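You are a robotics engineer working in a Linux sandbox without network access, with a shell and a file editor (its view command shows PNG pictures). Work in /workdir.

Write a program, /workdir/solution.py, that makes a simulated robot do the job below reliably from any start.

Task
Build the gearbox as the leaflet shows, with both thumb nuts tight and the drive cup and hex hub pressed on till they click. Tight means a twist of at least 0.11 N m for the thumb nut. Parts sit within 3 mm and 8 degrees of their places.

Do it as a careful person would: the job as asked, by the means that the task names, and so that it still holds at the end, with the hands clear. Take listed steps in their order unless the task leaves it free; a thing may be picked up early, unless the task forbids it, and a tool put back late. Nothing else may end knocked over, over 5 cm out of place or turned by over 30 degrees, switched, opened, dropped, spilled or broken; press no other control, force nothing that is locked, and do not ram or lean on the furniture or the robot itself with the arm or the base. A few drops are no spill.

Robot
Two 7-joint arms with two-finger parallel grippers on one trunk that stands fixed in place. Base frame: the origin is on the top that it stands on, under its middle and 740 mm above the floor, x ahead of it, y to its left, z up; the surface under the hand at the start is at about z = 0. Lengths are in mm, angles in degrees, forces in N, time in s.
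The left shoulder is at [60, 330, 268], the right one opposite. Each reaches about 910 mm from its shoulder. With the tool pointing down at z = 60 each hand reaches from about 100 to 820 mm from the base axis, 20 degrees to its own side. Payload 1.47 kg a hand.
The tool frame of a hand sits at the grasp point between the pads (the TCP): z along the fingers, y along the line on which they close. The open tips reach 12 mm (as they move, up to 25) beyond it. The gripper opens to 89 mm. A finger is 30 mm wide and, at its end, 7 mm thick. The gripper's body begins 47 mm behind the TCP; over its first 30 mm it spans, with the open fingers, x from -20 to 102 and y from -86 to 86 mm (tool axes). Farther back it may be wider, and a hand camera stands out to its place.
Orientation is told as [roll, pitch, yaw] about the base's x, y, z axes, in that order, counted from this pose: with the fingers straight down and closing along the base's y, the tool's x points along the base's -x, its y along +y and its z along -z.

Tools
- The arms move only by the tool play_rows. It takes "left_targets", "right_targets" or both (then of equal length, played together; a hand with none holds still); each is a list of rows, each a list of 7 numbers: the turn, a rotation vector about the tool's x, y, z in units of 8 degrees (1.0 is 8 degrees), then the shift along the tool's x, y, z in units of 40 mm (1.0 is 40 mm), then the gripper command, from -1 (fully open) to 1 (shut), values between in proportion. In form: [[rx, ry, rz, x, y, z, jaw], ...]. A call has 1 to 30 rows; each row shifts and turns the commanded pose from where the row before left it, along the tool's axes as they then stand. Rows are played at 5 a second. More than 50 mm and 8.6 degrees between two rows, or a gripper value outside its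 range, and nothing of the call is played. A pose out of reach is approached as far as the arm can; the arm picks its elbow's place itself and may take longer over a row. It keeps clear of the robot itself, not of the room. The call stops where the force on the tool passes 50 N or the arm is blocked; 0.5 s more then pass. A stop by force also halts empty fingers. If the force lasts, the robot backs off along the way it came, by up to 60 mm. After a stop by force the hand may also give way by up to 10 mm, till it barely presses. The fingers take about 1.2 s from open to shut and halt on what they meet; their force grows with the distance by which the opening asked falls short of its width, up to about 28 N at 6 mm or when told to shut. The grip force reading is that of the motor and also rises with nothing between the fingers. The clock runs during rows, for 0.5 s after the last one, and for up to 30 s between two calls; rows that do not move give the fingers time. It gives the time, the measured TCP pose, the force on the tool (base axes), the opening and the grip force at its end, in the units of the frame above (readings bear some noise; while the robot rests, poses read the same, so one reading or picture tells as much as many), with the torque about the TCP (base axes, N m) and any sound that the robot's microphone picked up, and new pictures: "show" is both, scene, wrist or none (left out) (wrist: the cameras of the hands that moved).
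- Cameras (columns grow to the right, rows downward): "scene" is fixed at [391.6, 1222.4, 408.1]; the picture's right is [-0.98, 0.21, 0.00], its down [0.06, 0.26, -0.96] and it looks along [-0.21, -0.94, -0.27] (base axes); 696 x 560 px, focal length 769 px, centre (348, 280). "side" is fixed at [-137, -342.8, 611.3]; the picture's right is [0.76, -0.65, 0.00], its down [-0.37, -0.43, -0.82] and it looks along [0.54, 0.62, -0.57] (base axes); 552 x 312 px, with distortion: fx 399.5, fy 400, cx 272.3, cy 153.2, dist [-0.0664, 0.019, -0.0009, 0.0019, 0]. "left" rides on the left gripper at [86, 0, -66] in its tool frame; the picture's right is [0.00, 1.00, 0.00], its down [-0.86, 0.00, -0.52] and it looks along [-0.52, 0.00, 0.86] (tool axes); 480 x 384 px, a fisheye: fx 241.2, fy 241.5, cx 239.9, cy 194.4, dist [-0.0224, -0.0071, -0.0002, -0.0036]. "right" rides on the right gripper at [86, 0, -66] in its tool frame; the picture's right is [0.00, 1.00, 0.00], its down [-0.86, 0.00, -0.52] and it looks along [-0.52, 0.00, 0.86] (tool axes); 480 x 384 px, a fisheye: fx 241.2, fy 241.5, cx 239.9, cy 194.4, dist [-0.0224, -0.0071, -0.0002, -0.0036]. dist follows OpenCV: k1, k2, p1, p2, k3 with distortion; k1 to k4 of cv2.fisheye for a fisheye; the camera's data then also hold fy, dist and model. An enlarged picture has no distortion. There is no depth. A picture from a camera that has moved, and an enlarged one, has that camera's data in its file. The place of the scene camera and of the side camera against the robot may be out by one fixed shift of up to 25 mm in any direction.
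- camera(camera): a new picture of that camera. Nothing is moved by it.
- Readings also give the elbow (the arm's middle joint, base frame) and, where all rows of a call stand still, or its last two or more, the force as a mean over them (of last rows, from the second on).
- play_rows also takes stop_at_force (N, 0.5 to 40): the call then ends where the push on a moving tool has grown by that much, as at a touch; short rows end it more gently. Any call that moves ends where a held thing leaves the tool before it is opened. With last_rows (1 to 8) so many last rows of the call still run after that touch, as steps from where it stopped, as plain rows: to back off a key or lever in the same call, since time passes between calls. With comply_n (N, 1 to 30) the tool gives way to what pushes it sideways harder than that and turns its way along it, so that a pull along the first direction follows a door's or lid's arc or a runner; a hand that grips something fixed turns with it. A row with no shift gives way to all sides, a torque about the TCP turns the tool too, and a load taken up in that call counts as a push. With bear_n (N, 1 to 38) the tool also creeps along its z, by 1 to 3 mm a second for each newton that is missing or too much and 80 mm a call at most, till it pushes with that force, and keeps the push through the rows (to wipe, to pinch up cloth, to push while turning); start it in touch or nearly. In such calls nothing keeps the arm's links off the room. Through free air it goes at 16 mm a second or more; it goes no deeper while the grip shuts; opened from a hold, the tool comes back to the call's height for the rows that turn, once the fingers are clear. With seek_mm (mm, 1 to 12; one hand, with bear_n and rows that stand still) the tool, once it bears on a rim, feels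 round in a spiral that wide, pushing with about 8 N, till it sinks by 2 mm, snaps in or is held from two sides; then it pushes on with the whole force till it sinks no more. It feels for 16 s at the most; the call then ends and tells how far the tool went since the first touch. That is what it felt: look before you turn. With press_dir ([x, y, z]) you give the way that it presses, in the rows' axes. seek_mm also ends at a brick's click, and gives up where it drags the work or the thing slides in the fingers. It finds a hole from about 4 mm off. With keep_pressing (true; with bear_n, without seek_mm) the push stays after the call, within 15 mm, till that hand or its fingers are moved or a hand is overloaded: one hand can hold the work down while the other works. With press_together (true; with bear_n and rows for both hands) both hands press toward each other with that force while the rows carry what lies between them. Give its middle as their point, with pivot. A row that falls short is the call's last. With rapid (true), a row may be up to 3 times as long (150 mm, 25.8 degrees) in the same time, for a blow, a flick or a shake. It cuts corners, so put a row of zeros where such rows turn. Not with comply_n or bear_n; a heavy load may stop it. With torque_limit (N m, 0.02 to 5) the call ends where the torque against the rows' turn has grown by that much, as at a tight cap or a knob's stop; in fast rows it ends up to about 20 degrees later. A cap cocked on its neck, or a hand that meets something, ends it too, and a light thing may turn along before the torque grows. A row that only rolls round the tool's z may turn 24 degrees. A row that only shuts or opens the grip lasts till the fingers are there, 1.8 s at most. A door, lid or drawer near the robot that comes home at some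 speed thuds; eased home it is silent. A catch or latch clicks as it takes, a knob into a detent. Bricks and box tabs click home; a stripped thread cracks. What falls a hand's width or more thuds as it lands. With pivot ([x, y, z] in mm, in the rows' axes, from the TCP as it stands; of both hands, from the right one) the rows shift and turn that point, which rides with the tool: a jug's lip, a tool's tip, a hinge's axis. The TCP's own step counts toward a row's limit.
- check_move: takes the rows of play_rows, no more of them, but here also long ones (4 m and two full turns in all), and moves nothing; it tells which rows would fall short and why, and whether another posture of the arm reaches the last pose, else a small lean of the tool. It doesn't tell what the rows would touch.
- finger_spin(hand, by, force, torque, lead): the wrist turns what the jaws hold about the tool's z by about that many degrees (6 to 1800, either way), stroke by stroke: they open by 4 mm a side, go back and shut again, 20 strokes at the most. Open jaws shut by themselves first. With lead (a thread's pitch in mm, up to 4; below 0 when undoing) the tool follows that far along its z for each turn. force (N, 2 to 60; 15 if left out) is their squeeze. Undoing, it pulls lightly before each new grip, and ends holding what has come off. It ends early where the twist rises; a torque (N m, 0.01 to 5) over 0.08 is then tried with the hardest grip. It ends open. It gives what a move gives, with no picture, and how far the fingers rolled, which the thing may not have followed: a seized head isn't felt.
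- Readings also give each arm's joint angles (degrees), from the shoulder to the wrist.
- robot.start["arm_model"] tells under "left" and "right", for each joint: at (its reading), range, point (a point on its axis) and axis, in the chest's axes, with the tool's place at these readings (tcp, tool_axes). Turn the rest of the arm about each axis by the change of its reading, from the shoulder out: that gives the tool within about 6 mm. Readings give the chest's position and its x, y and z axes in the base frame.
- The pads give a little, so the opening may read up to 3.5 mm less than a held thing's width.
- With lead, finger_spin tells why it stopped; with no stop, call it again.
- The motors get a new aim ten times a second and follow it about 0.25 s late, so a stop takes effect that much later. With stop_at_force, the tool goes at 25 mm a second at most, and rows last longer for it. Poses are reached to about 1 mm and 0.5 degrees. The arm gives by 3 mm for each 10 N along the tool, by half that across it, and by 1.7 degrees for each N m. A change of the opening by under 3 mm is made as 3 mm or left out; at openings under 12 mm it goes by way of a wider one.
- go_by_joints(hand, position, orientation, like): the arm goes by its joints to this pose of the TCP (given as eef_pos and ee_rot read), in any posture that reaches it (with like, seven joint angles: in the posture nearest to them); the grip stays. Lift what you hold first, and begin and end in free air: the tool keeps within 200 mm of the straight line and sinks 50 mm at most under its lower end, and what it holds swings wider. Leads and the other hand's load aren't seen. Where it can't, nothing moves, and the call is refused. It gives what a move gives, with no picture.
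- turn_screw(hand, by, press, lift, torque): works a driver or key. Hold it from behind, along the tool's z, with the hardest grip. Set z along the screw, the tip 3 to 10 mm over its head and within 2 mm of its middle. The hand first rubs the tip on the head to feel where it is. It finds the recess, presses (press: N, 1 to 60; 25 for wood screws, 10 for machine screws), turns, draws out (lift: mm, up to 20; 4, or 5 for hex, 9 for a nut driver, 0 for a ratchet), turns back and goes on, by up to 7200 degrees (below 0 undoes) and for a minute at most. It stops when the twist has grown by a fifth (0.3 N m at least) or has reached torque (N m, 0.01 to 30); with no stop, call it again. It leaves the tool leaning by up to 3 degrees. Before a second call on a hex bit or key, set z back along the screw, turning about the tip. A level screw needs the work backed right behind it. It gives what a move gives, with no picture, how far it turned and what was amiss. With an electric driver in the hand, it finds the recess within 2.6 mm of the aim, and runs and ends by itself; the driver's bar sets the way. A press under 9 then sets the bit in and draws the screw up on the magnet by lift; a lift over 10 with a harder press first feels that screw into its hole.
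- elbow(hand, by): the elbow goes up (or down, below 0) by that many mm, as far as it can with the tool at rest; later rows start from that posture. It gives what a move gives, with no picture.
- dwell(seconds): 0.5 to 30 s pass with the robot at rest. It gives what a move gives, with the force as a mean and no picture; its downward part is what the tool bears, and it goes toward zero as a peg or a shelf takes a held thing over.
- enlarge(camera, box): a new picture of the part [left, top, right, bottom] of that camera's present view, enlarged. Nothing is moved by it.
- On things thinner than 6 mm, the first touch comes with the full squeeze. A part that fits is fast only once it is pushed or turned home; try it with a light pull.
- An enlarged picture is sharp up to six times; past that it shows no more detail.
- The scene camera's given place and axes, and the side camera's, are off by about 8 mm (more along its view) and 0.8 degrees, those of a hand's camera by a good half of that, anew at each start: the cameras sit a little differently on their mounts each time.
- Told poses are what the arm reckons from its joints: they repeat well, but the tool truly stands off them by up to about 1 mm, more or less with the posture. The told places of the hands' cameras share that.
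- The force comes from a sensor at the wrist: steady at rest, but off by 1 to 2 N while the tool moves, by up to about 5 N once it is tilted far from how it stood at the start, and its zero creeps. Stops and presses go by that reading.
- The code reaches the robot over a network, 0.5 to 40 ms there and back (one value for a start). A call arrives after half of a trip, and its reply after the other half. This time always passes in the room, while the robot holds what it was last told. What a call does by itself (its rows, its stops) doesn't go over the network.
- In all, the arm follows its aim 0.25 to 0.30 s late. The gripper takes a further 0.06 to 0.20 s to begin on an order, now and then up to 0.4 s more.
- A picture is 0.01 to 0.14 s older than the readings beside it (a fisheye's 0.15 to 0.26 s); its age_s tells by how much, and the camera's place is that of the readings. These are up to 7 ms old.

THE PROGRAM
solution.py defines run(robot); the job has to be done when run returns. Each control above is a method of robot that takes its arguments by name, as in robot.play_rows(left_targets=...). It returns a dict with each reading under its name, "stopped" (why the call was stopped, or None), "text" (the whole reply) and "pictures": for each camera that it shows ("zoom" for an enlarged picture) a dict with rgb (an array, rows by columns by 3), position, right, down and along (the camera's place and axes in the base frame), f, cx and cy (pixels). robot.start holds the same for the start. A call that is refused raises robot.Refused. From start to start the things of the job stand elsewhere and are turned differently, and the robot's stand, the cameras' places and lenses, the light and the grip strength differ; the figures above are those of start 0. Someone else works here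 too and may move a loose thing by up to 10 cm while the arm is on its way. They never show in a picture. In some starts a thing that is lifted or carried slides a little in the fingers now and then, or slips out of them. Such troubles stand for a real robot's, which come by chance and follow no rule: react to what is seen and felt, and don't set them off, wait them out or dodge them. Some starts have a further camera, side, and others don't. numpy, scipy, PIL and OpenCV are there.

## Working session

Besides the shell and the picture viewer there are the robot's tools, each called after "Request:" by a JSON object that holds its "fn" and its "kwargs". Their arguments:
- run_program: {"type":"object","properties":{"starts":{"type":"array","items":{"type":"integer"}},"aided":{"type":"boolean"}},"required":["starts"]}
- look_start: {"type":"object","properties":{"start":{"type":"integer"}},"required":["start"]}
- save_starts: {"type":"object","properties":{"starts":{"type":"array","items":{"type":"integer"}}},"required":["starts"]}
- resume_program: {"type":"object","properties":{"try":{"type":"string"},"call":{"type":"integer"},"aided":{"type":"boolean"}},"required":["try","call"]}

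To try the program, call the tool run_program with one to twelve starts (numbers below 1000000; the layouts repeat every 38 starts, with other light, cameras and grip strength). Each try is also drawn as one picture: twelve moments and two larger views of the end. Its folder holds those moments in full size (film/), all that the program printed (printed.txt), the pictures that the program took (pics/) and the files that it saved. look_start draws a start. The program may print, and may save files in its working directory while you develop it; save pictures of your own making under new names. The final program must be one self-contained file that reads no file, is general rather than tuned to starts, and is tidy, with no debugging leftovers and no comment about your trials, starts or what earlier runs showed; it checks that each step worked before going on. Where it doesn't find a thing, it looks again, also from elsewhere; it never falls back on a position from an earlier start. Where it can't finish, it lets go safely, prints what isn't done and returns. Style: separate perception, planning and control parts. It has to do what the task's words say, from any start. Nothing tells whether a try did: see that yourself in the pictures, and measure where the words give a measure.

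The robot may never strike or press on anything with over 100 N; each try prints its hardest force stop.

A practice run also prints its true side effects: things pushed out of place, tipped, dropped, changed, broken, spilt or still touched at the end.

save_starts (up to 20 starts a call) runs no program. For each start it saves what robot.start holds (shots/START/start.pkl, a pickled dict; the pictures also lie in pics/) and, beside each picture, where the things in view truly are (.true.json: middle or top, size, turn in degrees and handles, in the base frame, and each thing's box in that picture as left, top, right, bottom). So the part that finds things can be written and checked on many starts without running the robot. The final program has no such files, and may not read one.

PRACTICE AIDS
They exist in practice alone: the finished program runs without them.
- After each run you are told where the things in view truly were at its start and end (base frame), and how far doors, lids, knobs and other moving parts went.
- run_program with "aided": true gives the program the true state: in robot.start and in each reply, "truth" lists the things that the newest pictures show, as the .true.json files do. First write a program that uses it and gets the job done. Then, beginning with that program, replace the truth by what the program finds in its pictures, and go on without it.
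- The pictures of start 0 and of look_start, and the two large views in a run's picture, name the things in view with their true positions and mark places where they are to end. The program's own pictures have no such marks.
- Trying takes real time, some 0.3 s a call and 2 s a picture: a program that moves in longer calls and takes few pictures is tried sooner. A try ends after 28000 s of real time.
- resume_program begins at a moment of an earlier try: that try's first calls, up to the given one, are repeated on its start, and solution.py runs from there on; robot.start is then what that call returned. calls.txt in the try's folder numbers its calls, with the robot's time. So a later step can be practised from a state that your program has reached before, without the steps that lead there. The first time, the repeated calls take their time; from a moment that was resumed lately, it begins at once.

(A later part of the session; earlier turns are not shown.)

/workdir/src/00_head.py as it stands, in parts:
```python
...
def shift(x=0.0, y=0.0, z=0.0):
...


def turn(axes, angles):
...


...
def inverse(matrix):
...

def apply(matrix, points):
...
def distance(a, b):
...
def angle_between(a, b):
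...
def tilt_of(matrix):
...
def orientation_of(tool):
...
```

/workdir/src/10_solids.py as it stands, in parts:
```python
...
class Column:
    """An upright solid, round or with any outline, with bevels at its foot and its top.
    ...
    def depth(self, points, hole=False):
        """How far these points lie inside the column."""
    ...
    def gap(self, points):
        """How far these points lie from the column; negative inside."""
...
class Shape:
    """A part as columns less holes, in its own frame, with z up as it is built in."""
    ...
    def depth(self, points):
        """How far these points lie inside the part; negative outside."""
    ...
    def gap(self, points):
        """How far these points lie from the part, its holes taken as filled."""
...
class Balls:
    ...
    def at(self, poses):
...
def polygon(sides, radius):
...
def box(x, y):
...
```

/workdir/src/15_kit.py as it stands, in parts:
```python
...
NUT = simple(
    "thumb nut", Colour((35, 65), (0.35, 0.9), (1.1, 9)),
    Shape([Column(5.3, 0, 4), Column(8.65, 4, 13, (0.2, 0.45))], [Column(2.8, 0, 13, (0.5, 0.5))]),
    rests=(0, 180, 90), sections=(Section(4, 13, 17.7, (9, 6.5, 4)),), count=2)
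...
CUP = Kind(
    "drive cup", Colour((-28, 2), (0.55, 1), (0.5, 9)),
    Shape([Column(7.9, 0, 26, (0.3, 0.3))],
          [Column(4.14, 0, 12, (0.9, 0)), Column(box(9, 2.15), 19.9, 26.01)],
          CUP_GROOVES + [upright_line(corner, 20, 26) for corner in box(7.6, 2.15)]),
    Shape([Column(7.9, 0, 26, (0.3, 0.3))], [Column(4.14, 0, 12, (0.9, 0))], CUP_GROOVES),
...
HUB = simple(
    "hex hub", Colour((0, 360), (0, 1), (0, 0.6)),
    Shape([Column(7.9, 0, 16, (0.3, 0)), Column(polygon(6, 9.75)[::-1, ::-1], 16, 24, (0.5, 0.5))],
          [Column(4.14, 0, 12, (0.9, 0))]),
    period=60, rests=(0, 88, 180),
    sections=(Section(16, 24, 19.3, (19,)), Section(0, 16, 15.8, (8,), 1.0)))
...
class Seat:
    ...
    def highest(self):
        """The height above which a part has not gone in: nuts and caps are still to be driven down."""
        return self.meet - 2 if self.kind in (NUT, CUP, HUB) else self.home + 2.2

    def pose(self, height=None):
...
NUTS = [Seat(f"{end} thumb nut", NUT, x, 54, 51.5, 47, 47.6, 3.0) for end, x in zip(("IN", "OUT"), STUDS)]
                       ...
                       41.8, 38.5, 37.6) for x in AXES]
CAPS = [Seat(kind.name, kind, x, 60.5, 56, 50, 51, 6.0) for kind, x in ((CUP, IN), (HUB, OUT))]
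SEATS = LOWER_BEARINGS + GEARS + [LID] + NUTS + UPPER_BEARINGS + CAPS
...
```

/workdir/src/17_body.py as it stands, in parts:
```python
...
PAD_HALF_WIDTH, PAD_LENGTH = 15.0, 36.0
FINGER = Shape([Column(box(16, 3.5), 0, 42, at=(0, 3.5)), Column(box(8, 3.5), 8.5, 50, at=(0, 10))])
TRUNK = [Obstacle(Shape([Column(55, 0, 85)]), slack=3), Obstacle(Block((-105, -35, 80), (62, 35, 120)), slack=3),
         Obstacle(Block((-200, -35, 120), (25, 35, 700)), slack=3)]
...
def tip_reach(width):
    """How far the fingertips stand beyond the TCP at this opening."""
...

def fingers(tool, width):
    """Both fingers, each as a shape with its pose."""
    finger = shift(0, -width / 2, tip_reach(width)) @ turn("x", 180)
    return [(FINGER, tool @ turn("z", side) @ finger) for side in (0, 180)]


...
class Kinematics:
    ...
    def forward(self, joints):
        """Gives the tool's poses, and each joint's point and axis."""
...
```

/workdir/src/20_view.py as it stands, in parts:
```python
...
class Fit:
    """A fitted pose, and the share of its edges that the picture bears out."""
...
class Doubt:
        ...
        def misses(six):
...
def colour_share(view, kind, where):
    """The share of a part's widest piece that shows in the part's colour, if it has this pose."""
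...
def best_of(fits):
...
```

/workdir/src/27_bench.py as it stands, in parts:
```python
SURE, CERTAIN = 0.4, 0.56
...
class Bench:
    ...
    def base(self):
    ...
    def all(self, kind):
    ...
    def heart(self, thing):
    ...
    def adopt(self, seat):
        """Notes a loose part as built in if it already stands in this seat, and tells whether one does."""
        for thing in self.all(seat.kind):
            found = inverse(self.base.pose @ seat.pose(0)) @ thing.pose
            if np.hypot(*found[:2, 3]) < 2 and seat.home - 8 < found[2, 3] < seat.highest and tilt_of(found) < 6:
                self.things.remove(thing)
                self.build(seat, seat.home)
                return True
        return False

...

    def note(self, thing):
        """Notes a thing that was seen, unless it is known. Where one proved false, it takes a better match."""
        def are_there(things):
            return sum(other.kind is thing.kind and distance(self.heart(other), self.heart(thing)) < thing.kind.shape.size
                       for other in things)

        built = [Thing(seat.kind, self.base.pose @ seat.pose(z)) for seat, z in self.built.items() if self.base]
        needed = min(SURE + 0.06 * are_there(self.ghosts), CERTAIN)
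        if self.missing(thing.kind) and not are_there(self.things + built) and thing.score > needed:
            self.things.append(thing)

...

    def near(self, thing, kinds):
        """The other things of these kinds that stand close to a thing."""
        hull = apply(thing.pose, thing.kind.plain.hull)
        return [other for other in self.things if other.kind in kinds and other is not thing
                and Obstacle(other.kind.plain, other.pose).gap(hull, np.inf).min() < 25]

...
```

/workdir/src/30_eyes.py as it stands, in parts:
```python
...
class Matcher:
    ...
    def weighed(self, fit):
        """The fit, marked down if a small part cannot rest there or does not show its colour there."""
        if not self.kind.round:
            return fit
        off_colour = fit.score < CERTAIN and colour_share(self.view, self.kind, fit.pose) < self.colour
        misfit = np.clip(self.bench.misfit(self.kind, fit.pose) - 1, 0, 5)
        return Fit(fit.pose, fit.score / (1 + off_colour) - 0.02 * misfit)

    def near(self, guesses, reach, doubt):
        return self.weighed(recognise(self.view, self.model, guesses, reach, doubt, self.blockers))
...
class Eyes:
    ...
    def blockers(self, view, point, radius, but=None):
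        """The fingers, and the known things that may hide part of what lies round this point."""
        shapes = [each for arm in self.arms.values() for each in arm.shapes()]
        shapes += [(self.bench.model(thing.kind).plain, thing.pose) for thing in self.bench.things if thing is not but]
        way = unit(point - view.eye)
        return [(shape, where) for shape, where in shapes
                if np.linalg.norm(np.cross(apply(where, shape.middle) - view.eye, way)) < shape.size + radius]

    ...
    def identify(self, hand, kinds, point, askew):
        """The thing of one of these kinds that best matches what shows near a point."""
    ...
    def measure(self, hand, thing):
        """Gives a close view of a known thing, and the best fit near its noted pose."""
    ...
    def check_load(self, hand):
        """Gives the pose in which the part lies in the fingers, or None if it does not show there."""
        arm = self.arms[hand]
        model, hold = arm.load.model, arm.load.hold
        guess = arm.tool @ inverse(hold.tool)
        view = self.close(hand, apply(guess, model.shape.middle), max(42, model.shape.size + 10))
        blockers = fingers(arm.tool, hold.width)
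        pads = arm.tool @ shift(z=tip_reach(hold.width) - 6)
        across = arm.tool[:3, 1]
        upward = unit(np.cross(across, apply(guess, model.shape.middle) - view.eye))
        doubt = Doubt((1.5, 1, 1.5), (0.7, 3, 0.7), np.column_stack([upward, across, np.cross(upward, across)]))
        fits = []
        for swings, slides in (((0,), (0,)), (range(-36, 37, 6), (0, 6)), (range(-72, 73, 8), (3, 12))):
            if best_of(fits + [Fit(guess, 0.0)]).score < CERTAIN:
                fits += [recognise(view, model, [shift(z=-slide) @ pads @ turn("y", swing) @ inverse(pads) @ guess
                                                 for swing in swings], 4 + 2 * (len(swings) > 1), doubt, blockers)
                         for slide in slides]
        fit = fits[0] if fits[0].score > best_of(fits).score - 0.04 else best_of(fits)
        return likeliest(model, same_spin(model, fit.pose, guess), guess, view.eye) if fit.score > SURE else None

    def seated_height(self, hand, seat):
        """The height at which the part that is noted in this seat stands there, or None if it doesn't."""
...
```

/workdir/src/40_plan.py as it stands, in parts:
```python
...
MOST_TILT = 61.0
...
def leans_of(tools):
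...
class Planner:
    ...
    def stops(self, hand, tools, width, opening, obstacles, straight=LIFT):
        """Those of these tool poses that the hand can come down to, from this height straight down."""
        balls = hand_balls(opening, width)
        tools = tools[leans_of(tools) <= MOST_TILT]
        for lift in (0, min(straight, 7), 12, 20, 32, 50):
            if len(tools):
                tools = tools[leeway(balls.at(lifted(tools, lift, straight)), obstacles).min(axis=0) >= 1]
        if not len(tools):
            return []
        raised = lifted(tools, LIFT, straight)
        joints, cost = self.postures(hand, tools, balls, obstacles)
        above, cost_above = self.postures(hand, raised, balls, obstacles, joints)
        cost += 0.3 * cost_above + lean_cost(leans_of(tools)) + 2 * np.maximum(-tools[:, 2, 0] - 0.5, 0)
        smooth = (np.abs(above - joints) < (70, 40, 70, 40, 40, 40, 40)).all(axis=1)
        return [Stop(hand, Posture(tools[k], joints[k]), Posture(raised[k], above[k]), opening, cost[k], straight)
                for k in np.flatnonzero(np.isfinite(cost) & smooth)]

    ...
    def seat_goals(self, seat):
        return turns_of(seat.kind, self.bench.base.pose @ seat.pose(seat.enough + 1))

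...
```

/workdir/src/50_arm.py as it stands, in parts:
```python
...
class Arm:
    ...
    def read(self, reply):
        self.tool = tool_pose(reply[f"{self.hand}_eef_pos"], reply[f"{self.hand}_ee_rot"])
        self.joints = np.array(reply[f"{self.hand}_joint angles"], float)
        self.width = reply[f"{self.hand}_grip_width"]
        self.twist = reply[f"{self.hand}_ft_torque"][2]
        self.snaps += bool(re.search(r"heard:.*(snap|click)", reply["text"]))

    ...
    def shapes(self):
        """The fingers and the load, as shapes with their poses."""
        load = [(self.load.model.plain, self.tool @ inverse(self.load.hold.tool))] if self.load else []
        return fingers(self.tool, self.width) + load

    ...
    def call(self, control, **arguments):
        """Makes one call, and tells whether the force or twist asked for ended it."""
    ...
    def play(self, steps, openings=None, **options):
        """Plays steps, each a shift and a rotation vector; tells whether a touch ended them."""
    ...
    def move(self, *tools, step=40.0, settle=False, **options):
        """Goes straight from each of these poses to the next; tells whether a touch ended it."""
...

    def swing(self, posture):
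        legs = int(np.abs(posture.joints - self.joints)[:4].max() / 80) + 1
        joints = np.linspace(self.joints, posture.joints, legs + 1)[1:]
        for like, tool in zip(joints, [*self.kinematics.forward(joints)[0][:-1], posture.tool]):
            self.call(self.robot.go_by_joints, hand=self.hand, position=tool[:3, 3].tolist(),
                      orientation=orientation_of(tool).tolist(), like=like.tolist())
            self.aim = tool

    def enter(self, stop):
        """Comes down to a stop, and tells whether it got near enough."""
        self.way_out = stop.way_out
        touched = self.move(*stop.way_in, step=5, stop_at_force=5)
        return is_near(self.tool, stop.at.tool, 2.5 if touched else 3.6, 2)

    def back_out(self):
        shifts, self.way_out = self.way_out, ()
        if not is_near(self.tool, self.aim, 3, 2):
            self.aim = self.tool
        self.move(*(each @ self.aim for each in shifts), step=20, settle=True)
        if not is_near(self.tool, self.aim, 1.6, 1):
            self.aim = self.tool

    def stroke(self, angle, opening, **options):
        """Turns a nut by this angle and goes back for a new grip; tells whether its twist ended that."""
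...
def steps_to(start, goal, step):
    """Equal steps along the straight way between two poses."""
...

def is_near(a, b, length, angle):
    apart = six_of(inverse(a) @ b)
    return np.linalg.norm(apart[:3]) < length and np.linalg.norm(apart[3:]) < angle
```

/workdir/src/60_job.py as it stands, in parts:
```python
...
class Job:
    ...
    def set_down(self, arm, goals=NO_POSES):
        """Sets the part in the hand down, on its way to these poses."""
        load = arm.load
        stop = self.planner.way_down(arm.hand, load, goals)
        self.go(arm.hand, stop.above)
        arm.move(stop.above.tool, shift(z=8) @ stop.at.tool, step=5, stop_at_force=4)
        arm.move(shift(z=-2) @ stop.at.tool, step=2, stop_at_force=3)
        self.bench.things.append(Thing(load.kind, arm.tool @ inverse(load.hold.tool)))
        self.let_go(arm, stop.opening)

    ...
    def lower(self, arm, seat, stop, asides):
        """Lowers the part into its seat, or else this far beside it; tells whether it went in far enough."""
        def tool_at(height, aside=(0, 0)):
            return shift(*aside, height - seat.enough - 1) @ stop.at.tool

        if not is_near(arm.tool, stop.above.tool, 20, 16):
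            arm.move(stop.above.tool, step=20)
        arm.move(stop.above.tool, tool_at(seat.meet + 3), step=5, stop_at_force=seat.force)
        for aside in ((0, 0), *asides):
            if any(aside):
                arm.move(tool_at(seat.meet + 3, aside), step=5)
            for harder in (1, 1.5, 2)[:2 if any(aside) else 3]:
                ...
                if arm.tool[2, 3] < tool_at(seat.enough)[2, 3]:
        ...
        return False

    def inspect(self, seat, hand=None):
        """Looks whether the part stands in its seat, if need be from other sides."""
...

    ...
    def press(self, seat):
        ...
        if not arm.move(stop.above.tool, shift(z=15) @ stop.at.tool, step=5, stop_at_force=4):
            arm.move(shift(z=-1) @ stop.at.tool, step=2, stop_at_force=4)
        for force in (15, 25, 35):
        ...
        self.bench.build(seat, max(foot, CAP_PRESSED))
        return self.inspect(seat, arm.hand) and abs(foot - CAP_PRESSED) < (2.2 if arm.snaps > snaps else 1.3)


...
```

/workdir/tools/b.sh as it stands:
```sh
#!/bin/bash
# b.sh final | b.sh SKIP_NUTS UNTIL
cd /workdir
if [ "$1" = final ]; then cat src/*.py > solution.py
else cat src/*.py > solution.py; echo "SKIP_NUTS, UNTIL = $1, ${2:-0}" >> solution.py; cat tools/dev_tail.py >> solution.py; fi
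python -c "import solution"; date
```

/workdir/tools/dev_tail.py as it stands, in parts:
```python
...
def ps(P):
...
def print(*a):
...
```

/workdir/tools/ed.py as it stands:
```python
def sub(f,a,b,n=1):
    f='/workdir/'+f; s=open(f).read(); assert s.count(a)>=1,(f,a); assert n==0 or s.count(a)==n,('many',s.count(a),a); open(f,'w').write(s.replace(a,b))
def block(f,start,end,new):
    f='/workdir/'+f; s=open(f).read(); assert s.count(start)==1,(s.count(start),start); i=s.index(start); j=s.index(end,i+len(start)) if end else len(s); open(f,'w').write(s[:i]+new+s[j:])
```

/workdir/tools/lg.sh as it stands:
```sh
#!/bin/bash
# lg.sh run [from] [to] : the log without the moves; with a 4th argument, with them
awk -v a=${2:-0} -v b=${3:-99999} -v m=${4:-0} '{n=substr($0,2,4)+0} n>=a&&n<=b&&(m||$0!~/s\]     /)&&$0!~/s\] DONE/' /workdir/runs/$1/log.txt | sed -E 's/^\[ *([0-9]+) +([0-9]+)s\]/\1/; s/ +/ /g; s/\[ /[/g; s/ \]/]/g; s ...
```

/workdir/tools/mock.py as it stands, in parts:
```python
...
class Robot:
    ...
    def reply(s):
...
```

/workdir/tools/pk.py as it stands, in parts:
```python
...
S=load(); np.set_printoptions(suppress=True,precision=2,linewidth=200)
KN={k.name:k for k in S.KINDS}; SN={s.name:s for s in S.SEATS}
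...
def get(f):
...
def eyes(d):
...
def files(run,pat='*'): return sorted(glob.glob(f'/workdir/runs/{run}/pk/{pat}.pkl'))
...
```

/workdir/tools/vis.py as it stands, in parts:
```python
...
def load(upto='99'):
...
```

```bash
cd /workdir && python - <<'EOF'
import sys; sys.path.insert(0,'tools')
from ed import *
sub('src/15_kit.py','''        return self.meet - 2 if self.kind in (NUT, CUP, HUB) else self.home + 2.2
''','''        return {NUT: self.meet - 2, CUP: self.meet, HUB: self.meet}.get(self.kind, self.home + 2.2)

    @property
    def release(self):
        """The height at which there has to be room for the fingers to open."""
        return self.home if self.kind in (CUP, HUB) else self.enough + 1
''')
sub('src/15_kit.py','60.5, 56, 50, 51, 6.0)','60.5, 56, 44, 53, 9.5)')
sub('src/40_plan.py','seat.pose(seat.enough + 1))','seat.pose(seat.release))')
sub('src/60_job.py','height - seat.enough - 1)','height - seat.release)')
block('src/60_job.py','        arm.move(stop.above.tool, tool_at(seat.meet + 3), step=5','    def inspect(','''        arm.move(stop.above.tool, tool_at(seat.meet + 3), step=5, stop_at_force=min(seat.force, 6))
        free = arm.push
        for aside in ((0, 0), *asides):
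            if any(aside):
                arm.move(tool_at(seat.meet + 3, aside), step=5)
            for harder in (0, 2, 4)[:2 if any(aside) else 3]:
                arm.feel(tool_at(seat.lowest, aside), seat.force + harder)
                if arm.tool[2, 3] < tool_at(seat.enough)[2, 3]:
                    if seat in CAPS:
                        arm.ease(free)
                    return True
        return False

''')
sub('src/60_job.py','arm.move(shift(z=-2) @ stop.at.tool, step=2, stop_at_force=3)','arm.feel(shift(z=-2) @ stop.at.tool, 3)')
sub('src/60_job.py','arm.move(shift(z=-1) @ stop.at.tool, step=2, stop_at_force=4)','arm.feel(shift(z=-1) @ stop.at.tool, 4)')
sub('src/60_job.py','< (2.2 if arm.snaps > snaps else 1.3)','< 2.2')
sub('src/50_arm.py','''        self.twist = reply''','''        self.push = reply[f"{self.hand}_force"][2]
        self.twist = reply''')
block('src/50_arm.py','    def swing(','    def enter(','''    def swing(self, posture):
        """Goes by the joints, in legs so plain that the robot has no cause to take another way."""
        for legs in range(int(np.abs(posture.joints - self.joints)[:4].max() / 80) + 1, 9):
            joints = np.linspace(self.joints, posture.joints, 8 * legs + 1)
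            tools = self.kinematics.forward(joints)[0]
            if all(is_plain(tools[first:first + 9, :3, 3]) for first in range(0, 8 * legs, 8)):
                break
        for like, tool in zip(joints[8::8], [*tools[8:-1:8], posture.tool]):
            self.call(self.robot.go_by_joints, hand=self.hand, position=tool[:3, 3].tolist(),
                      orientation=orientation_of(tool).tolist(), like=like.tolist())
            self.aim = tool

    def feel(self, tool, force):
        """Goes slowly toward a pose, till something pushes back with this force."""
        self.play(steps_to(self.aim, tool, 2), stop_at_force=force)

    def ease(self, free):
        """Rises till the push is as it was when free, so that a springy catch cannot throw the load off."""
        for _ in range(10):
            if self.push > free + 0.7:
                self.play(steps_to(self.aim, shift(z=1.5) @ self.aim, 2))

''')
sub('src/50_arm.py','''def is_near(a, b''','''def is_plain(places):
    """Whether a path neither sags nor strays far from the straight line between its ends."""
    line = np.linspace(places[0], places[-1], len(places))
    return places[:, 2].min() > line[:, 2].min() - 35 and np.linalg.norm(places - line, axis=1).max() < 150


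def is_near(a, b''')
sub('src/40_plan.py','tools = tools[leans_of(tools) <= MOST_TILT]','tools = tools[leans_of(tools) <= MOST_TILT + 3]')
sub('src/17_body.py','''FINGER = Shape([Column(box(16, 3.5), 0, 42, at=(0, 3.5)), Column(box(8, 3.5), 8.5, 50, at=(0, 10))])
''','''FINGER = Shape([Column(box(16, 3.5), 0, 42, at=(0, 3.5)), Column(box(8, 3.5), 8.5, 50, at=(0, 10)),
                Column(box(15, 10), 39, 72, at=(0, 14))])
PALM = Shape([Column(box(38, 42), -110, -46)])
''')
block('src/17_body.py','def fingers(','@cache','''def hand_shapes(tool, width):
    """The palm and both fingers, each as a shape with its pose."""
    finger = shift(0, -width / 2, tip_reach(width)) @ turn("x", 180)
    return [(PALM, tool)] + [(FINGER, tool @ turn("z", side) @ finger) for side in (0, 180)]


''')
sub('src/30_eyes.py','blockers = fingers(','blockers = hand_shapes(')
sub('src/30_eyes.py','"""The fingers, and the known','"""The hands, and the known')
sub('src/50_arm.py','return fingers(','return hand_shapes(')
sub('src/50_arm.py','"""The fingers and the load','"""The hand and the load')
sub('tools/dev_tail.py',' fingers(arm',' hand_shapes(arm')
sub('src/30_eyes.py','''        fit = fits[0] if fits[0].score > best_of(fits).score - 0.04 else best_of(fits)
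''','''        fit = best_of(fits)
        if fits[0].score > max(SURE, fit.score - 0.04 - 0.003 * angle_between(fit.pose[:3, 2], guess[:3, 2])):
            fit = fits[0]
''')
block('src/30_eyes.py','        off_colour = fit.score','    def near(','''        off_colour = fit.score < CERTAIN and colour_share(self.view, self.kind, fit.pose) < self.colour
        misfit = np.clip(self.bench.misfit(self.kind, fit.pose) - 1, 0, 5)
        return Fit(fit.pose, fit.score / (1 + off_colour + self.bench.buried(self.kind, fit.pose)) - 0.02 * misfit)

''')
sub('src/27_bench.py','''    def note(self, thing):''','''    def buried(self, kind, where):
        """Whether a part at this pose would share its room with one that is built in."""
        points = apply(where, kind.flesh)
        return any(seat.kind.plain.depth(apply(inverse(self.base.pose @ seat.pose(z)), points)).max() > 3
                   for seat, z in self.built.items() if self.base and seat in NUTS + CAPS)

    def note(self, thing):''')
sub('src/27_bench.py','''            if np.hypot(*found[:2, 3]) < 2 and seat.home - 8 < found[2, 3] < seat.highest and tilt_of(found) < 6:
''','''            centred = np.hypot(*found[:2, 3]) < (5 if seat in NUTS + CAPS else 2)
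            if centred and seat.home - 11 < found[2, 3] < seat.highest and tilt_of(found) < 6:
''')
EOF
tools/b.sh final; cat > /tmp/t1.py <<'EOF'
import sys; sys.path.insert(0,'/workdir/tools')
from pk import *
for run,n in (('034_start164',522),('034_start164',574),('034_start164',575),('034_start164',576),('034_start164',591),('034_start164',628),('034_start164',635),('034_start164',676)):
    d=get(files(run,f'{n:04d}*')[0]); E=eyes(d); t=E.identify(d['hand'],[S.HUB],d['point'],False); print(n,f'{t.score:.2f}',ps(t.pose))
for run,n in (('034_start184',284),('034_start184',294),('034_start184',304),('034_start184',313),('034_start184',334),('034_start164',658)):
    d=get(files(run,f'{n:04d}*')[0]); E=eyes(d); b=E.bench.base; b.pose=d['was']; v,f=E.measure(d['hand'],b); print(n,f'{f.score:.2f}',ps(f.pose))
EOF
python /tmp/t1.py
```

```text
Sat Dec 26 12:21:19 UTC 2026
522 0.50 [361.23  14.93  68.65] tilt 179.2 xhead 158.0
574 0.56 [429.55 -14.64  66.97] tilt 176.8 xhead 158.6
575 0.48 [389.52  20.52  50.9 ] tilt 88.0 xhead 11.1
576 0.52 [389.54  20.56  50.92] tilt 88.2 xhead 1.9
591 0.44 [ 397.18 -157.69    7.54] tilt 86.3 xhead 98.2
628 0.39 [ 429.94 -188.78    0.01] tilt 0.2 xhead 85.1
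635 0.33 [ 451.33 -139.42    0.  ] tilt 0.1 xhead 45.9
676 0.67 [ 481.11 -139.63   50.83] tilt 84.9 xhead 161.7
284 0.39 [317.88 206.44   0.02] tilt 0.0 xhead -137.7
294 0.36 [317.77 206.23   0.03] tilt 0.1 xhead -138.0
304 0.55 [318.18 206.17  -0.07] tilt 0.0 xhead -138.4
313 0.48 [318.46 206.41   0.07] tilt 0.1 xhead -138.4
334 0.54 [317.58 206.28   0.15] tilt 0.6 xhead -138.6
658 0.77 [ 441.22 -134.05   -0.01] tilt 0.1 xhead 96.7
```

```bash
cd /workdir && python - <<'EOF'
import sys; sys.path.insert(0,'tools')
from ed import *
block('src/27_bench.py','    def buried(','    def note(','''    def buried(self, kind, where):
        """Whether a part at this pose would have its heart inside a nut or cap that is built in."""
        return any(seat.kind.plain.gap(apply(inverse(self.base.pose @ seat.pose(z)) @ where, kind.heart[None]))[0] < 0
                   for seat, z in self.built.items() if self.base and seat in NUTS + CAPS)

''')
EOF
tools/b.sh final; python /tmp/t1.py | head -4; python tools/ov.py 034_start164 4 400 591 601 612 619; tools/lg.sh 034_start164 70 125 1 | cut -c1-140 | sed -n '1,22p;48,62p'
```

```text
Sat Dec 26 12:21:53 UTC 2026
522 0.23 [361.24  14.9   68.63] tilt 179.6 xhead 157.4
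574 0.19 [428.49 -13.42  68.59] tilt 179.9 xhead 159.0
575 0.48 [389.52  20.52  50.9 ] tilt 88.0 xhead 11.1
576 0.52 [389.54  20.56  50.92] tilt 88.2 xhead 1.9
70 identify hex hub r [439.0 -63.2] 0.20 - cpu 0
71 identify hex hub r [278.8 -500.7] 0.59 [282.5 -518.6 7.9] t88.2 h115.1 cpu 0
71 STEP bring the base within both hands' reach
72 play_ l 1 [225.0 615.6 349.7] [0.0 -0.1 -120.1] w 70.0 F [0.1 0.1 0.4] Tz 0.0 3s 
73 go_by r [434.3 -401.1 364.5] [0.2 -0.1 150.1] w 88.8 F [0.1 -0.1 -0.3] Tz 0.0 2s 
74 go_by r [224.7 -615.1 350.1] [-0.1 0.1 120.2] w 88.8 F [-0.1 -0.1 -0.2] Tz 0.0 1s 
76 play_ l 2 [224.7 615.2 399.8] [0.0 -0.1 -120.1] w 70.0 F [0.1 -0.1 -0.1] Tz 0.0 1s 
77 go_by l [395.6 279.6 243.3] [0.0 -0.2 162.4] w 70.0 F [0.2 0.2 0.1] Tz 0.01 2s 
78 go_by l [122.2 59.4 98.6] [-0.2 -0.2 84.4] w 70.0 F [0.2 0.0 0.3] Tz 0.0 2s 
80 measure base l 0.69 [120.1 31.6 0.4] t0.1 h84.5 moved [0.3 -0.3 0.3]
80 close_on the base left [122.7 58.5 24.2] lean 0 cost 3.6
81 play_ l 17 {'saf': 5} [122.6 58.2 24.5] [0.0 -0.1 84.4] w 70.0 F [-0.1 0.1 0.] Tz 0.01 3s 
82 play_ l 1 [122.6 58.3 24.5] [0.0 -0.1 84.5] w 57.6 F [-0.1 0.3 0.3] Tz 0.01 3s 
83 play_ l 6 [122.8 59.2 98.4] [0.0 0.1 84.4] w 0.0 F [-0.1 0.1 0.] Tz 0.0 2s stopped in row 5 (left hand): the held thing left the tool
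84 PRINT bring the base within both hands' reach: the base left the fingers
85 go_by l [186.0 58.6 182.7] [0.1 -0.1 -180.] w 0.0 F [0.0 -0.1 0.] Tz 0.0 2s 
88 identify base l [120.1 38.2] 0.71 [118.9 33.8 0.] t0.5 h85.5 cpu 1
89 play_ l 1 [186.0 58.6 182.7] [0.0 -0.1 179.9] w 69.2 F [-0.2 -0.1 0.] Tz 0.0 5s 
90 go_by l [120.8 60.5 98.9] [0.3 0.1 85.5] w 69.2 F [0.0 0.0 0.4] Tz 0.01 3s 
92 measure base l 0.66 [119.1 33.7 0.5] t0.1 h85.4 moved [0.2 -0.2 0.4]
92 close_on the base left [121.3 60.6 24.2] lean 0 cost 3.6
93 play_ l 17 {'saf': 5} [121.4 60.4 24.] [0.4 0.1 85.6] w 69.2 F [0.2 0.0 0.3] Tz 0.01 4s 
123 go_by r [366.9 -25.4 115.8] [-0.1 -18.0 80.1] w 88.8 F [0.2 -0.3 -0.4] Tz 0.01 4s 
125 measure base r 0.63 [380.6 41.2 0.4] t0.3 h59.9 moved [1.2 0.0 0.4]
125 calibration [-0.78, 1.23, 11.28, 0.21, -0.02, -0.07] [380.3 41.0 -0.1] t0.0 h59.8 miss 1.6
125 calibration [-0.79, 1.22, 11.31, 0.2, -0.01, -0.07] [380.3 41.0 -0.1] t0.0 h59.9 miss 1.6
125 calibration [-0.81, 1.22, 11.33, 0.21, -0.01, -0.08] [380.3 41.0 -0.1] t0.0 h59.8 miss 1.6
125 STEP fit the IN bearing in the base
```

View /workdir/v/a.png

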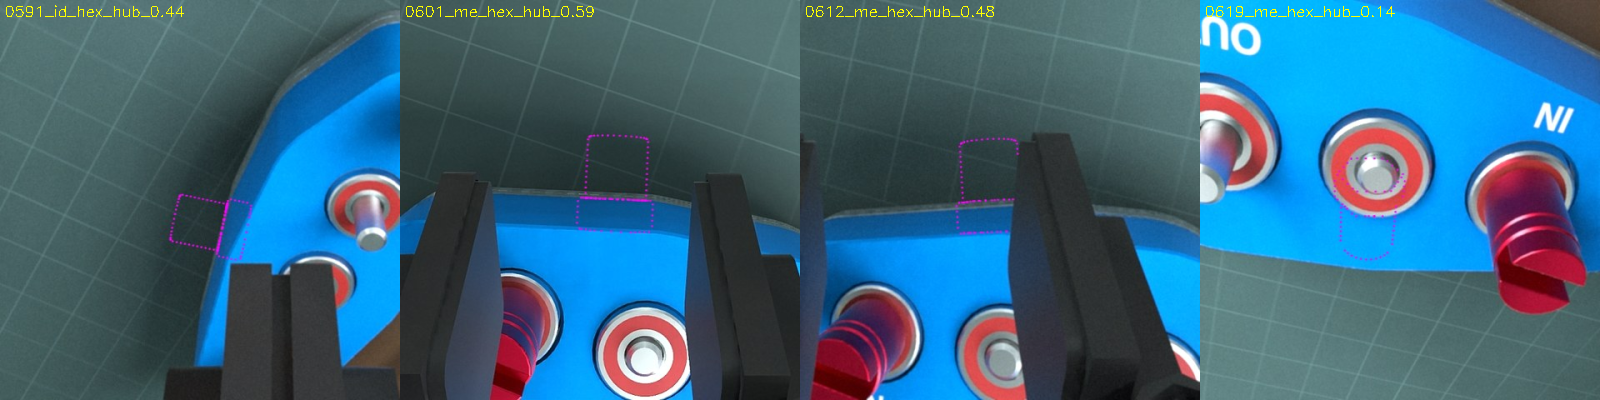

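```bash
cd /workdir && cat src/20_view.py
```

```text
# ======================================================================================
# Perception: pictures, and fitting a shape to their edges
# ======================================================================================

class View:
    """A picture together with its camera."""

    def __init__(self, picture, correction=np.eye(4)):
        axes = np.column_stack([picture[key] for key in ("right", "down", "along")])
        self.told = pose(picture["position"], Rotation.from_matrix(axes).as_matrix())
        self.pose = self.told @ correction
        self.rgb = np.asarray(picture["rgb"], np.float32)
        self.smooth = cv2.GaussianBlur(self.rgb, (0, 0), 0.8)
        self.height, self.width = self.rgb.shape[:2]
        self.focal = np.array([picture["f"], picture.get("fy", picture["f"])], float)
        self.centre = np.array([picture["cx"], picture["cy"]], float) - 0.5
        self.model, self.dist = picture.get("model"), picture.get("dist")
        grain = np.linalg.norm(self.smooth[::4, 2::4] - self.smooth[::4, :-2:4], axis=2)
        self.grain = max(0.4, float(np.median(grain)) / 2)
        self.maps = {}

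    @property
    def eye(self):
        return self.pose[:3, 3]

    def pixels(self, local):
        """Where points given in the camera's frame show."""
        if self.model == "fisheye":
            off = np.maximum(np.hypot(local[..., 0], local[..., 1]), 1e-9)
            angle = np.minimum(np.arctan2(off, local[..., 2]), 1.45)
            bent = angle * (1 + sum(k * angle ** (2 * i + 2) for i, k in enumerate(self.dist)))
            flat = local[..., :2] * (bent / off)[..., None]
        else:
            flat = local[..., :2] / np.maximum(local[..., 2:], 1e-3)
        return flat * self.focal + self.centre

    def project(self, points):
        return self.pixels(apply(inverse(self.pose), points))

    def inside(self, pixels, border=2):
        return np.all((pixels >= border)
                      & (pixels < np.array([self.width, self.height]) - 1 - border), axis=-1)

    def scale_at(self, point):
        """Pixels for each mm at this point, in an enlarged picture."""
        return self.focal[0] / max(30.0, (point - self.eye) @ self.pose[:3, 2])

    def sample(self, pixels):
        pixels = np.asarray(pixels, np.float32)
        return cv2.remap(self.smooth, pixels[..., 0], pixels[..., 1], cv2.INTER_LINEAR,
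                         borderMode=cv2.BORDER_REPLICATE)

    def edge_maps(self, shrink):
        """How strong an edge the shrunk picture has at each pixel, for eight directions."""
        if shrink in self.maps:
            return self.maps[shrink]
        small = cv2.resize(self.rgb, None, fx=shrink, fy=shrink, interpolation=cv2.INTER_AREA)
        small = cv2.GaussianBlur(np.log(small + 25), (0, 0), 0.7)
        dx, dy = (cv2.Sobel(small, cv2.CV_32F, *order) / 8 for order in ((1, 0), (0, 1)))
        maps = []
        for cos, sin in polygon(16, 1.0)[:8].astype(np.float32):
            across = np.linalg.norm(cos * dx + sin * dy, axis=2)
            along = np.linalg.norm(cos * dy - sin * dx, axis=2)
            strength = np.maximum(across - along, 0) ** 2
            strength /= strength + 0.04 ** 2
            maps.append(cv2.GaussianBlur(strength, (0, 0), 0.7)
                        - 0.7 * cv2.GaussianBlur(strength, (0, 0), 4))
        self.maps[shrink] = np.array(maps)
        return self.maps[shrink]


def drawn_edges(view, shape, local, blockers=(), every=1):
    """The edge points of a shape at this pose in the camera's frame that show in the view.

    Gives the points, their pixels and the edges' normals in the picture.
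    """
    edges = shape.seen_edges(inverse(local)[:3, 3], every)
    points = apply(local, edges[:, :3])
    pixels = view.pixels(points)
    along = view.pixels(points + 0.1 * edges[:, 3:] @ local[:3, :3].T) - pixels
    keep = view.inside(pixels, 4)
    for other, where in blockers:
        to_other = inverse(where) @ view.pose
        keep[keep] = ~other.hides(apply(to_other, points[keep]), to_other[:3, 3], margin=0.4)
    return edges[keep, :3], pixels[keep], unit(along[keep, ::-1] * (1, -1))


def nearest_edges(view, pixels, normals, reach):
    """For each pixel, the offset along its normal to a picture edge, and that edge's worth."""
    steps = np.arange(-np.ceil(2 * reach) - 2, np.ceil(2 * reach) + 2.5, 1.0)
    line = pixels[:, None] + normals[:, None] * steps[:, None]
    side = 1.5 * normals[:, None, ::-1] * (1, -1)
    before, after = view.sample(line - side), view.sample(line + side)
    colours = (before + view.sample(line) + after) / 3
    slope = np.linalg.norm(colours[:, 2:] - colours[:, :-2], axis=2) / 2
    askew = np.linalg.norm(after - before, axis=2)[:, 2:-2] / 3
    left, middle, right = slope[:, :-2], slope[:, 1:-1], slope[:, 2:]
    peak = (middle >= left) & (middle > right) & (askew < 0.7 * middle)
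    worth = peak * middle ** 2 / (middle ** 2 + (2.5 * view.grain) ** 2)
    rank = worth * middle ** 0.35 * np.exp(-0.5 * (steps[2:-2] / reach) ** 2)
    best = np.arange(len(pixels)), rank.argmax(axis=1)
    bend = np.minimum(left[best] - 2 * middle[best] + right[best], -1e-6)
    offset = steps[2:-2][best[1]] + np.clip(0.5 * (left[best] - right[best]) / bend, -0.5, 0.5)
    return offset, worth[best]


@dataclass
class Fit:
    """A fitted pose, and the share of its edges that the picture bears out."""
    pose: np.ndarray
    score: float


@dataclass(frozen=True, eq=False)
class Doubt:
    """How far a guess may be off: shifts along three axes and turns about them."""
    shifts: tuple
    turns: tuple
    axes: np.ndarray = field(default_factory=lambda: np.eye(3))

    def information(self, free_axis):
        covariance = np.diag(np.square(self.shifts + self.turns)).astype(float)
        covariance[3:, 3:] += 30 ** 2 * np.outer(free_axis @ self.axes, free_axis @ self.axes)
        return np.linalg.inv(covariance)


def fit_shape(view, shape, guess, doubt, blockers, spins=False):
    """Moves a guessed pose till the shape's edges lie on those of the picture."""
    frame = pose(apply(guess, shape.middle), doubt.axes)
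    rest, camera = inverse(frame) @ guess, inverse(view.pose) @ frame
    prior = doubt.information(guess[:3, 2] * spins)
    change, score = np.zeros(6), 0.0
    for reach in (1.1, 0.7, 0.5, 0.3, 0.2, 0.15):
        points, pixels, normals = drawn_edges(view, shape, camera @ nudge(change) @ rest, blockers)
        if len(points) < 25:
            return Fit(guess, 0.0)
        points = apply(rest, points)
        width = max(1.2, reach * view.scale_at(frame[:3, 3]))
        offset, worth = nearest_edges(view, pixels, normals, width)

        def misses(six):
            moved = view.pixels(apply(camera @ nudge(six), points))
            return np.sum((moved - pixels) * normals, axis=1) - offset

        slopes = np.column_stack([(misses(change + 0.01 * e) + offset) / 0.01 for e in np.eye(6)])
        matched = change
        for _ in range(5):
            now = slopes @ (change - matched) - offset
            weight = worth / (1 + (now / (0.6 * width)) ** 2) ** 2 / (2.5 * width) ** 2
            normal = slopes.T @ (slopes * weight[:, None]) + prior
            change = change - np.linalg.solve(normal, slopes.T @ (weight * now) + prior @ change)
        score = float(np.mean(worth * np.exp(-0.5 * (misses(change) / (0.8 * width)) ** 2)))
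    shown = len(points) / max(1, len(drawn_edges(view, shape, camera @ nudge(change) @ rest)[0]))
    return Fit(frame @ nudge(change) @ rest, score * min(1.0, shown / 0.4))


def colour_share(view, kind, where):
    """The share of a part's widest piece that shows in the part's colour, if it has this pose."""
    solid = max(kind.plain.solids, key=lambda solid: solid.radius ** 2 * (solid.top - solid.foot))
    inner = np.array([solid.rim(solid.foot + share * (solid.top - solid.foot), 0.3 * solid.radius)[:, :3]
                      for share in (0.2, 0.5, 0.8)])
    rgb = view.sample(view.project(apply(where, inner)))
    return float(kind.colour.likeness(rgb, np.median(view.rgb.mean(axis=2))).mean())


def best_of(fits):
    return max(fits, key=lambda fit: fit.score)


def sweep(view, shape, guesses, reach, cell, blockers, plane):
    """Slides each guessed pose over a plane to where its edges match best; the best come first."""
    shrink = min(1.0, round(1 / (cell * view.scale_at(apply(guesses[0], shape.middle))), 2))
    maps = view.edge_maps(shrink)
    steps = np.arange(-int(reach / cell / 1.2), reach / cell / 1.2) * cell * 1.2
    slides = np.stack(np.meshgrid(steps, steps), axis=-1).reshape(-1, 2)
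    slides = slides[np.hypot(*slides.T) <= reach] @ plane
    moves = (slides @ view.pose[:3, :3]).astype(np.float32)
    every = max(2, int(shape.size / 9))
    fits = []
    for guess in guesses:
        local = inverse(view.pose) @ guess
        points, _, normals = drawn_edges(view, shape, local, blockers, every)
        if len(points) >= 15:
            way = np.round(np.arctan2(normals[:, 1], normals[:, 0]) / np.pi * 8).astype(int) % 8
            pixels = view.pixels(apply(local, points).astype(np.float32) + moves[:, None])
            column, row = (np.clip((pixels[..., i] + 0.5) * shrink, 0, maps.shape[2 - i] - 1).astype(int)
                           for i in (0, 1))
            scores = maps[way, row, column].sum(axis=1) / (len(points) + 10)
            fits.append(Fit(pose(slides[scores.argmax()]) @ guess, float(scores.max())))
    return sorted(fits, key=lambda fit: -fit.score)


def rivals(kind, fits, count, apart):
    """Of these ranked fits, the first few at each tilt that differ in the way they point."""
    ways = {}
    for fit in fits:
        others = ways.setdefault(round(tilt_of(fit.pose) / 20), [])
        way = fit.pose[:3, 2 if kind.round else 0]
        if (fit.score > 0.5 * fits[0].score and len(others) < count
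                and all(angle_between(way, other) >= apart for other in others)):
            others.append(way)
            yield fit


def recognise(view, kind, guesses, reach, doubt, blockers):
    """The best fit of a part within reach of any guess, along the first two axes of the doubt."""
    plane = doubt.axes.T[:2]
    roughs = sweep(view, kind.plain, guesses, reach, np.clip(kind.shape.size / 30, 0.6, 1.5), blockers, plane)
    detailed = kind.round and kind.period > 0
    if detailed:
        phases = [turn("z", angle) for angle in np.arange(0, kind.period, min(kind.period / 3, 20))]
        roughs = [fit for rough in rivals(kind, roughs, 8, 0)
                  for fit in sweep(view, kind.shape, [rough.pose @ phase for phase in phases], 4.0, 0.5,
                                   blockers, plane)[:1]]
        roughs.sort(key=lambda fit: -fit.score)
    fits = [fit_shape(view, kind.shape, rough.pose, doubt, blockers, detailed)
            for rough in list(rivals(kind, roughs, 3, 4 if detailed else 15))[:5]]
    return best_of(fits + [Fit(guesses[0], 0.0)])


def orientations(kind, tilts):
    """The tilts and yaws at which to try a part."""
    if not kind.round:
        return [(0, yaw) for yaw in np.arange(0, kind.period or 360, 4)]
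    return [(tilt, yaw) for tilt in tilts for yaw in (range(0, 360, 12) if tilt % 180 else (0,))]
```

```bash
cd /workdir && python - <<'EOF'
import sys; sys.path.insert(0,'tools')
from ed import *
sub('src/20_view.py','''        score = float(np.mean(worth * np.exp(-0.5 * (misses(change) / (0.8 * width)) ** 2)))
''','''        score = borne_out(worth * np.exp(-0.5 * (misses(change) / (0.8 * width)) ** 2), normals)
''')
sub('src/20_view.py','''def fit_shape(''','''def borne_out(worths, normals):
    """The mean worth of some edges; less if those of one direction are lacking, as along a mere line."""
    weights = (normals @ polygon(16, 1.0)[:8].T) ** 8
    by_direction = (worths @ weights + 3 * worths.mean()) / (weights.sum(axis=0) + 3)
    return float(min(worths.mean(), 2 * by_direction.min()))


def fit_shape(''')
EOF
tools/b.sh final; cat > /tmp/t2.py <<'EOF'
import sys; sys.path.insert(0,'/workdir/tools')
from pk import *
import glob,time
new=S.borne_out; old=lambda w,n:float(w.mean())
fs=sorted(f for r in ('034_start164','034_start184','033_start126','033_start146','027_start79','027_start80') for f in glob.glob(f'/workdir/runs/{r}/pk/*.pkl') if 'wide' not in f)[int(sys.argv[1])::2]
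t0=time.time(); cnt=0
for f in fs:
    d=get(f); E=eyes(d); h=d['hand']; tag=f[-6:-4]; res=[]
    for fn in (old,new):
        S.borne_out=fn; E=eyes(d)
        if tag=='id':
            if d['kind'] in ('base','cover','bearing rack','gear rack') and cnt%3: break
            k=KN[d['kind']]; t=E.identify(h,[k],d['point'],False); res.append((t.score,t.pose)); name=k.name
        elif tag=='me':
            k=KN[d['kind']]; ts=E.bench.all(k)
            if not ts: break
            t=min(ts,key=lambda t:S.distance(t.pose[:3,3],d['was'][:3,3])); t.pose=d['was']; ft=E.measure(h,t)[1]; res.append((ft.score,ft.pose)); name=k.name
        else:
            fits=[]; r0=S.recognise
            def rec(*a,**k): x=r0(*a,**k); fits.append(x); return x
            S.recognise=rec
            if tag=='lo': E.check_load(h); name=E.arms[h].load.kind.name
            else: E.seated_height(h,SN[d['seat']]); name=d['seat']
            S.recognise=r0; ft=S.best_of(fits); res.append((ft.score,ft.pose))
        if res[0][0]<0.34: break
    cnt+=1
    if len(res)==2 and res[1][0]<res[0][0]-0.015: print(f.split('/')[3],f.split('/')[-1][:7],name,f'{res[0][0]:.2f} -> {res[1][0]:.2f}',res[0][1][:3,3].round(),flush=True)
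    if time.time()-t0>520: break
print(cnt,'of',len(fs))
EOF
(python /tmp/t2.py 0 > /tmp/a0.txt 2>&1 & python /tmp/t2.py 1 > /tmp/a1.txt 2>&1; wait); sort /tmp/a0.txt /tmp/a1.txt
```

```text
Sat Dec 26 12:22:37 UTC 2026
027_start80 0061_id bearing 0.63 -> 0.14 [292. -66.  22.]
034_start164 0591_id hex hub 0.44 -> 0.15 [ 397. -158.    8.]
034_start164 0601_me hex hub 0.59 -> 0.26 [ 395. -154.    9.]
034_start164 0612_me hex hub 0.46 -> 0.36 [ 398. -153.   11.]
433 of 433
433 of 433
```

```bash
cd /workdir && tools/lg.sh 027_start80 57 68 | cut -c1-120; python tools/ov.py 027_start80 3 400 60 61 62; python - <<'EOF'
import sys; sys.path.insert(0,'/workdir/tools')
from pk import *
d=get(files('027_start80','0061*')[0]); E=eyes(d); t=E.identify(d['hand'],[S.BEARING],d['point'],False); print(t.score,ps(t.pose))
S.borne_out=lambda w,n:float(w.mean()); t=E.identify(d['hand'],[S.BEARING],d['point'],False); print(t.score,ps(t.pose))
EOF
```

```text
57 identify bearing r [120.5 137.8] 0.73 [130.2 132.6 13.] t0.1 h-0.0 cpu 1
58 identify bearing r [161.6 188.6] 0.70 [162.4 182.1 13.] t0.1 h0.0 cpu 1
59 identify bearing r [130.3 94.8] 0.73 [138.7 92.0 13.] t0.1 h-0.0 cpu 1
60 identify bearing r [175.2 104.6] 0.72 [179.8 101.0 13.] t0.1 h0.0 cpu 1
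61 identify bearing r [290.5 -59.5] 0.64 [292.3 -66.4 22.2] t93.3 h77.4 cpu 1
61 STEP bring the base within both hands' reach
61 STEP fit the IN bearing in the base
68 measure bearing rack l 0.78 [151.9 141.4 1.] t0.1 h101.9 moved [1.9 4.6 1.2]
0.14214540360911146 [292.45 -66.26  22.04] tilt 90.8 xhead -102.6
0.6292930273956878 [292.32 -66.36  22.22] tilt 93.3 xhead -102.6
```

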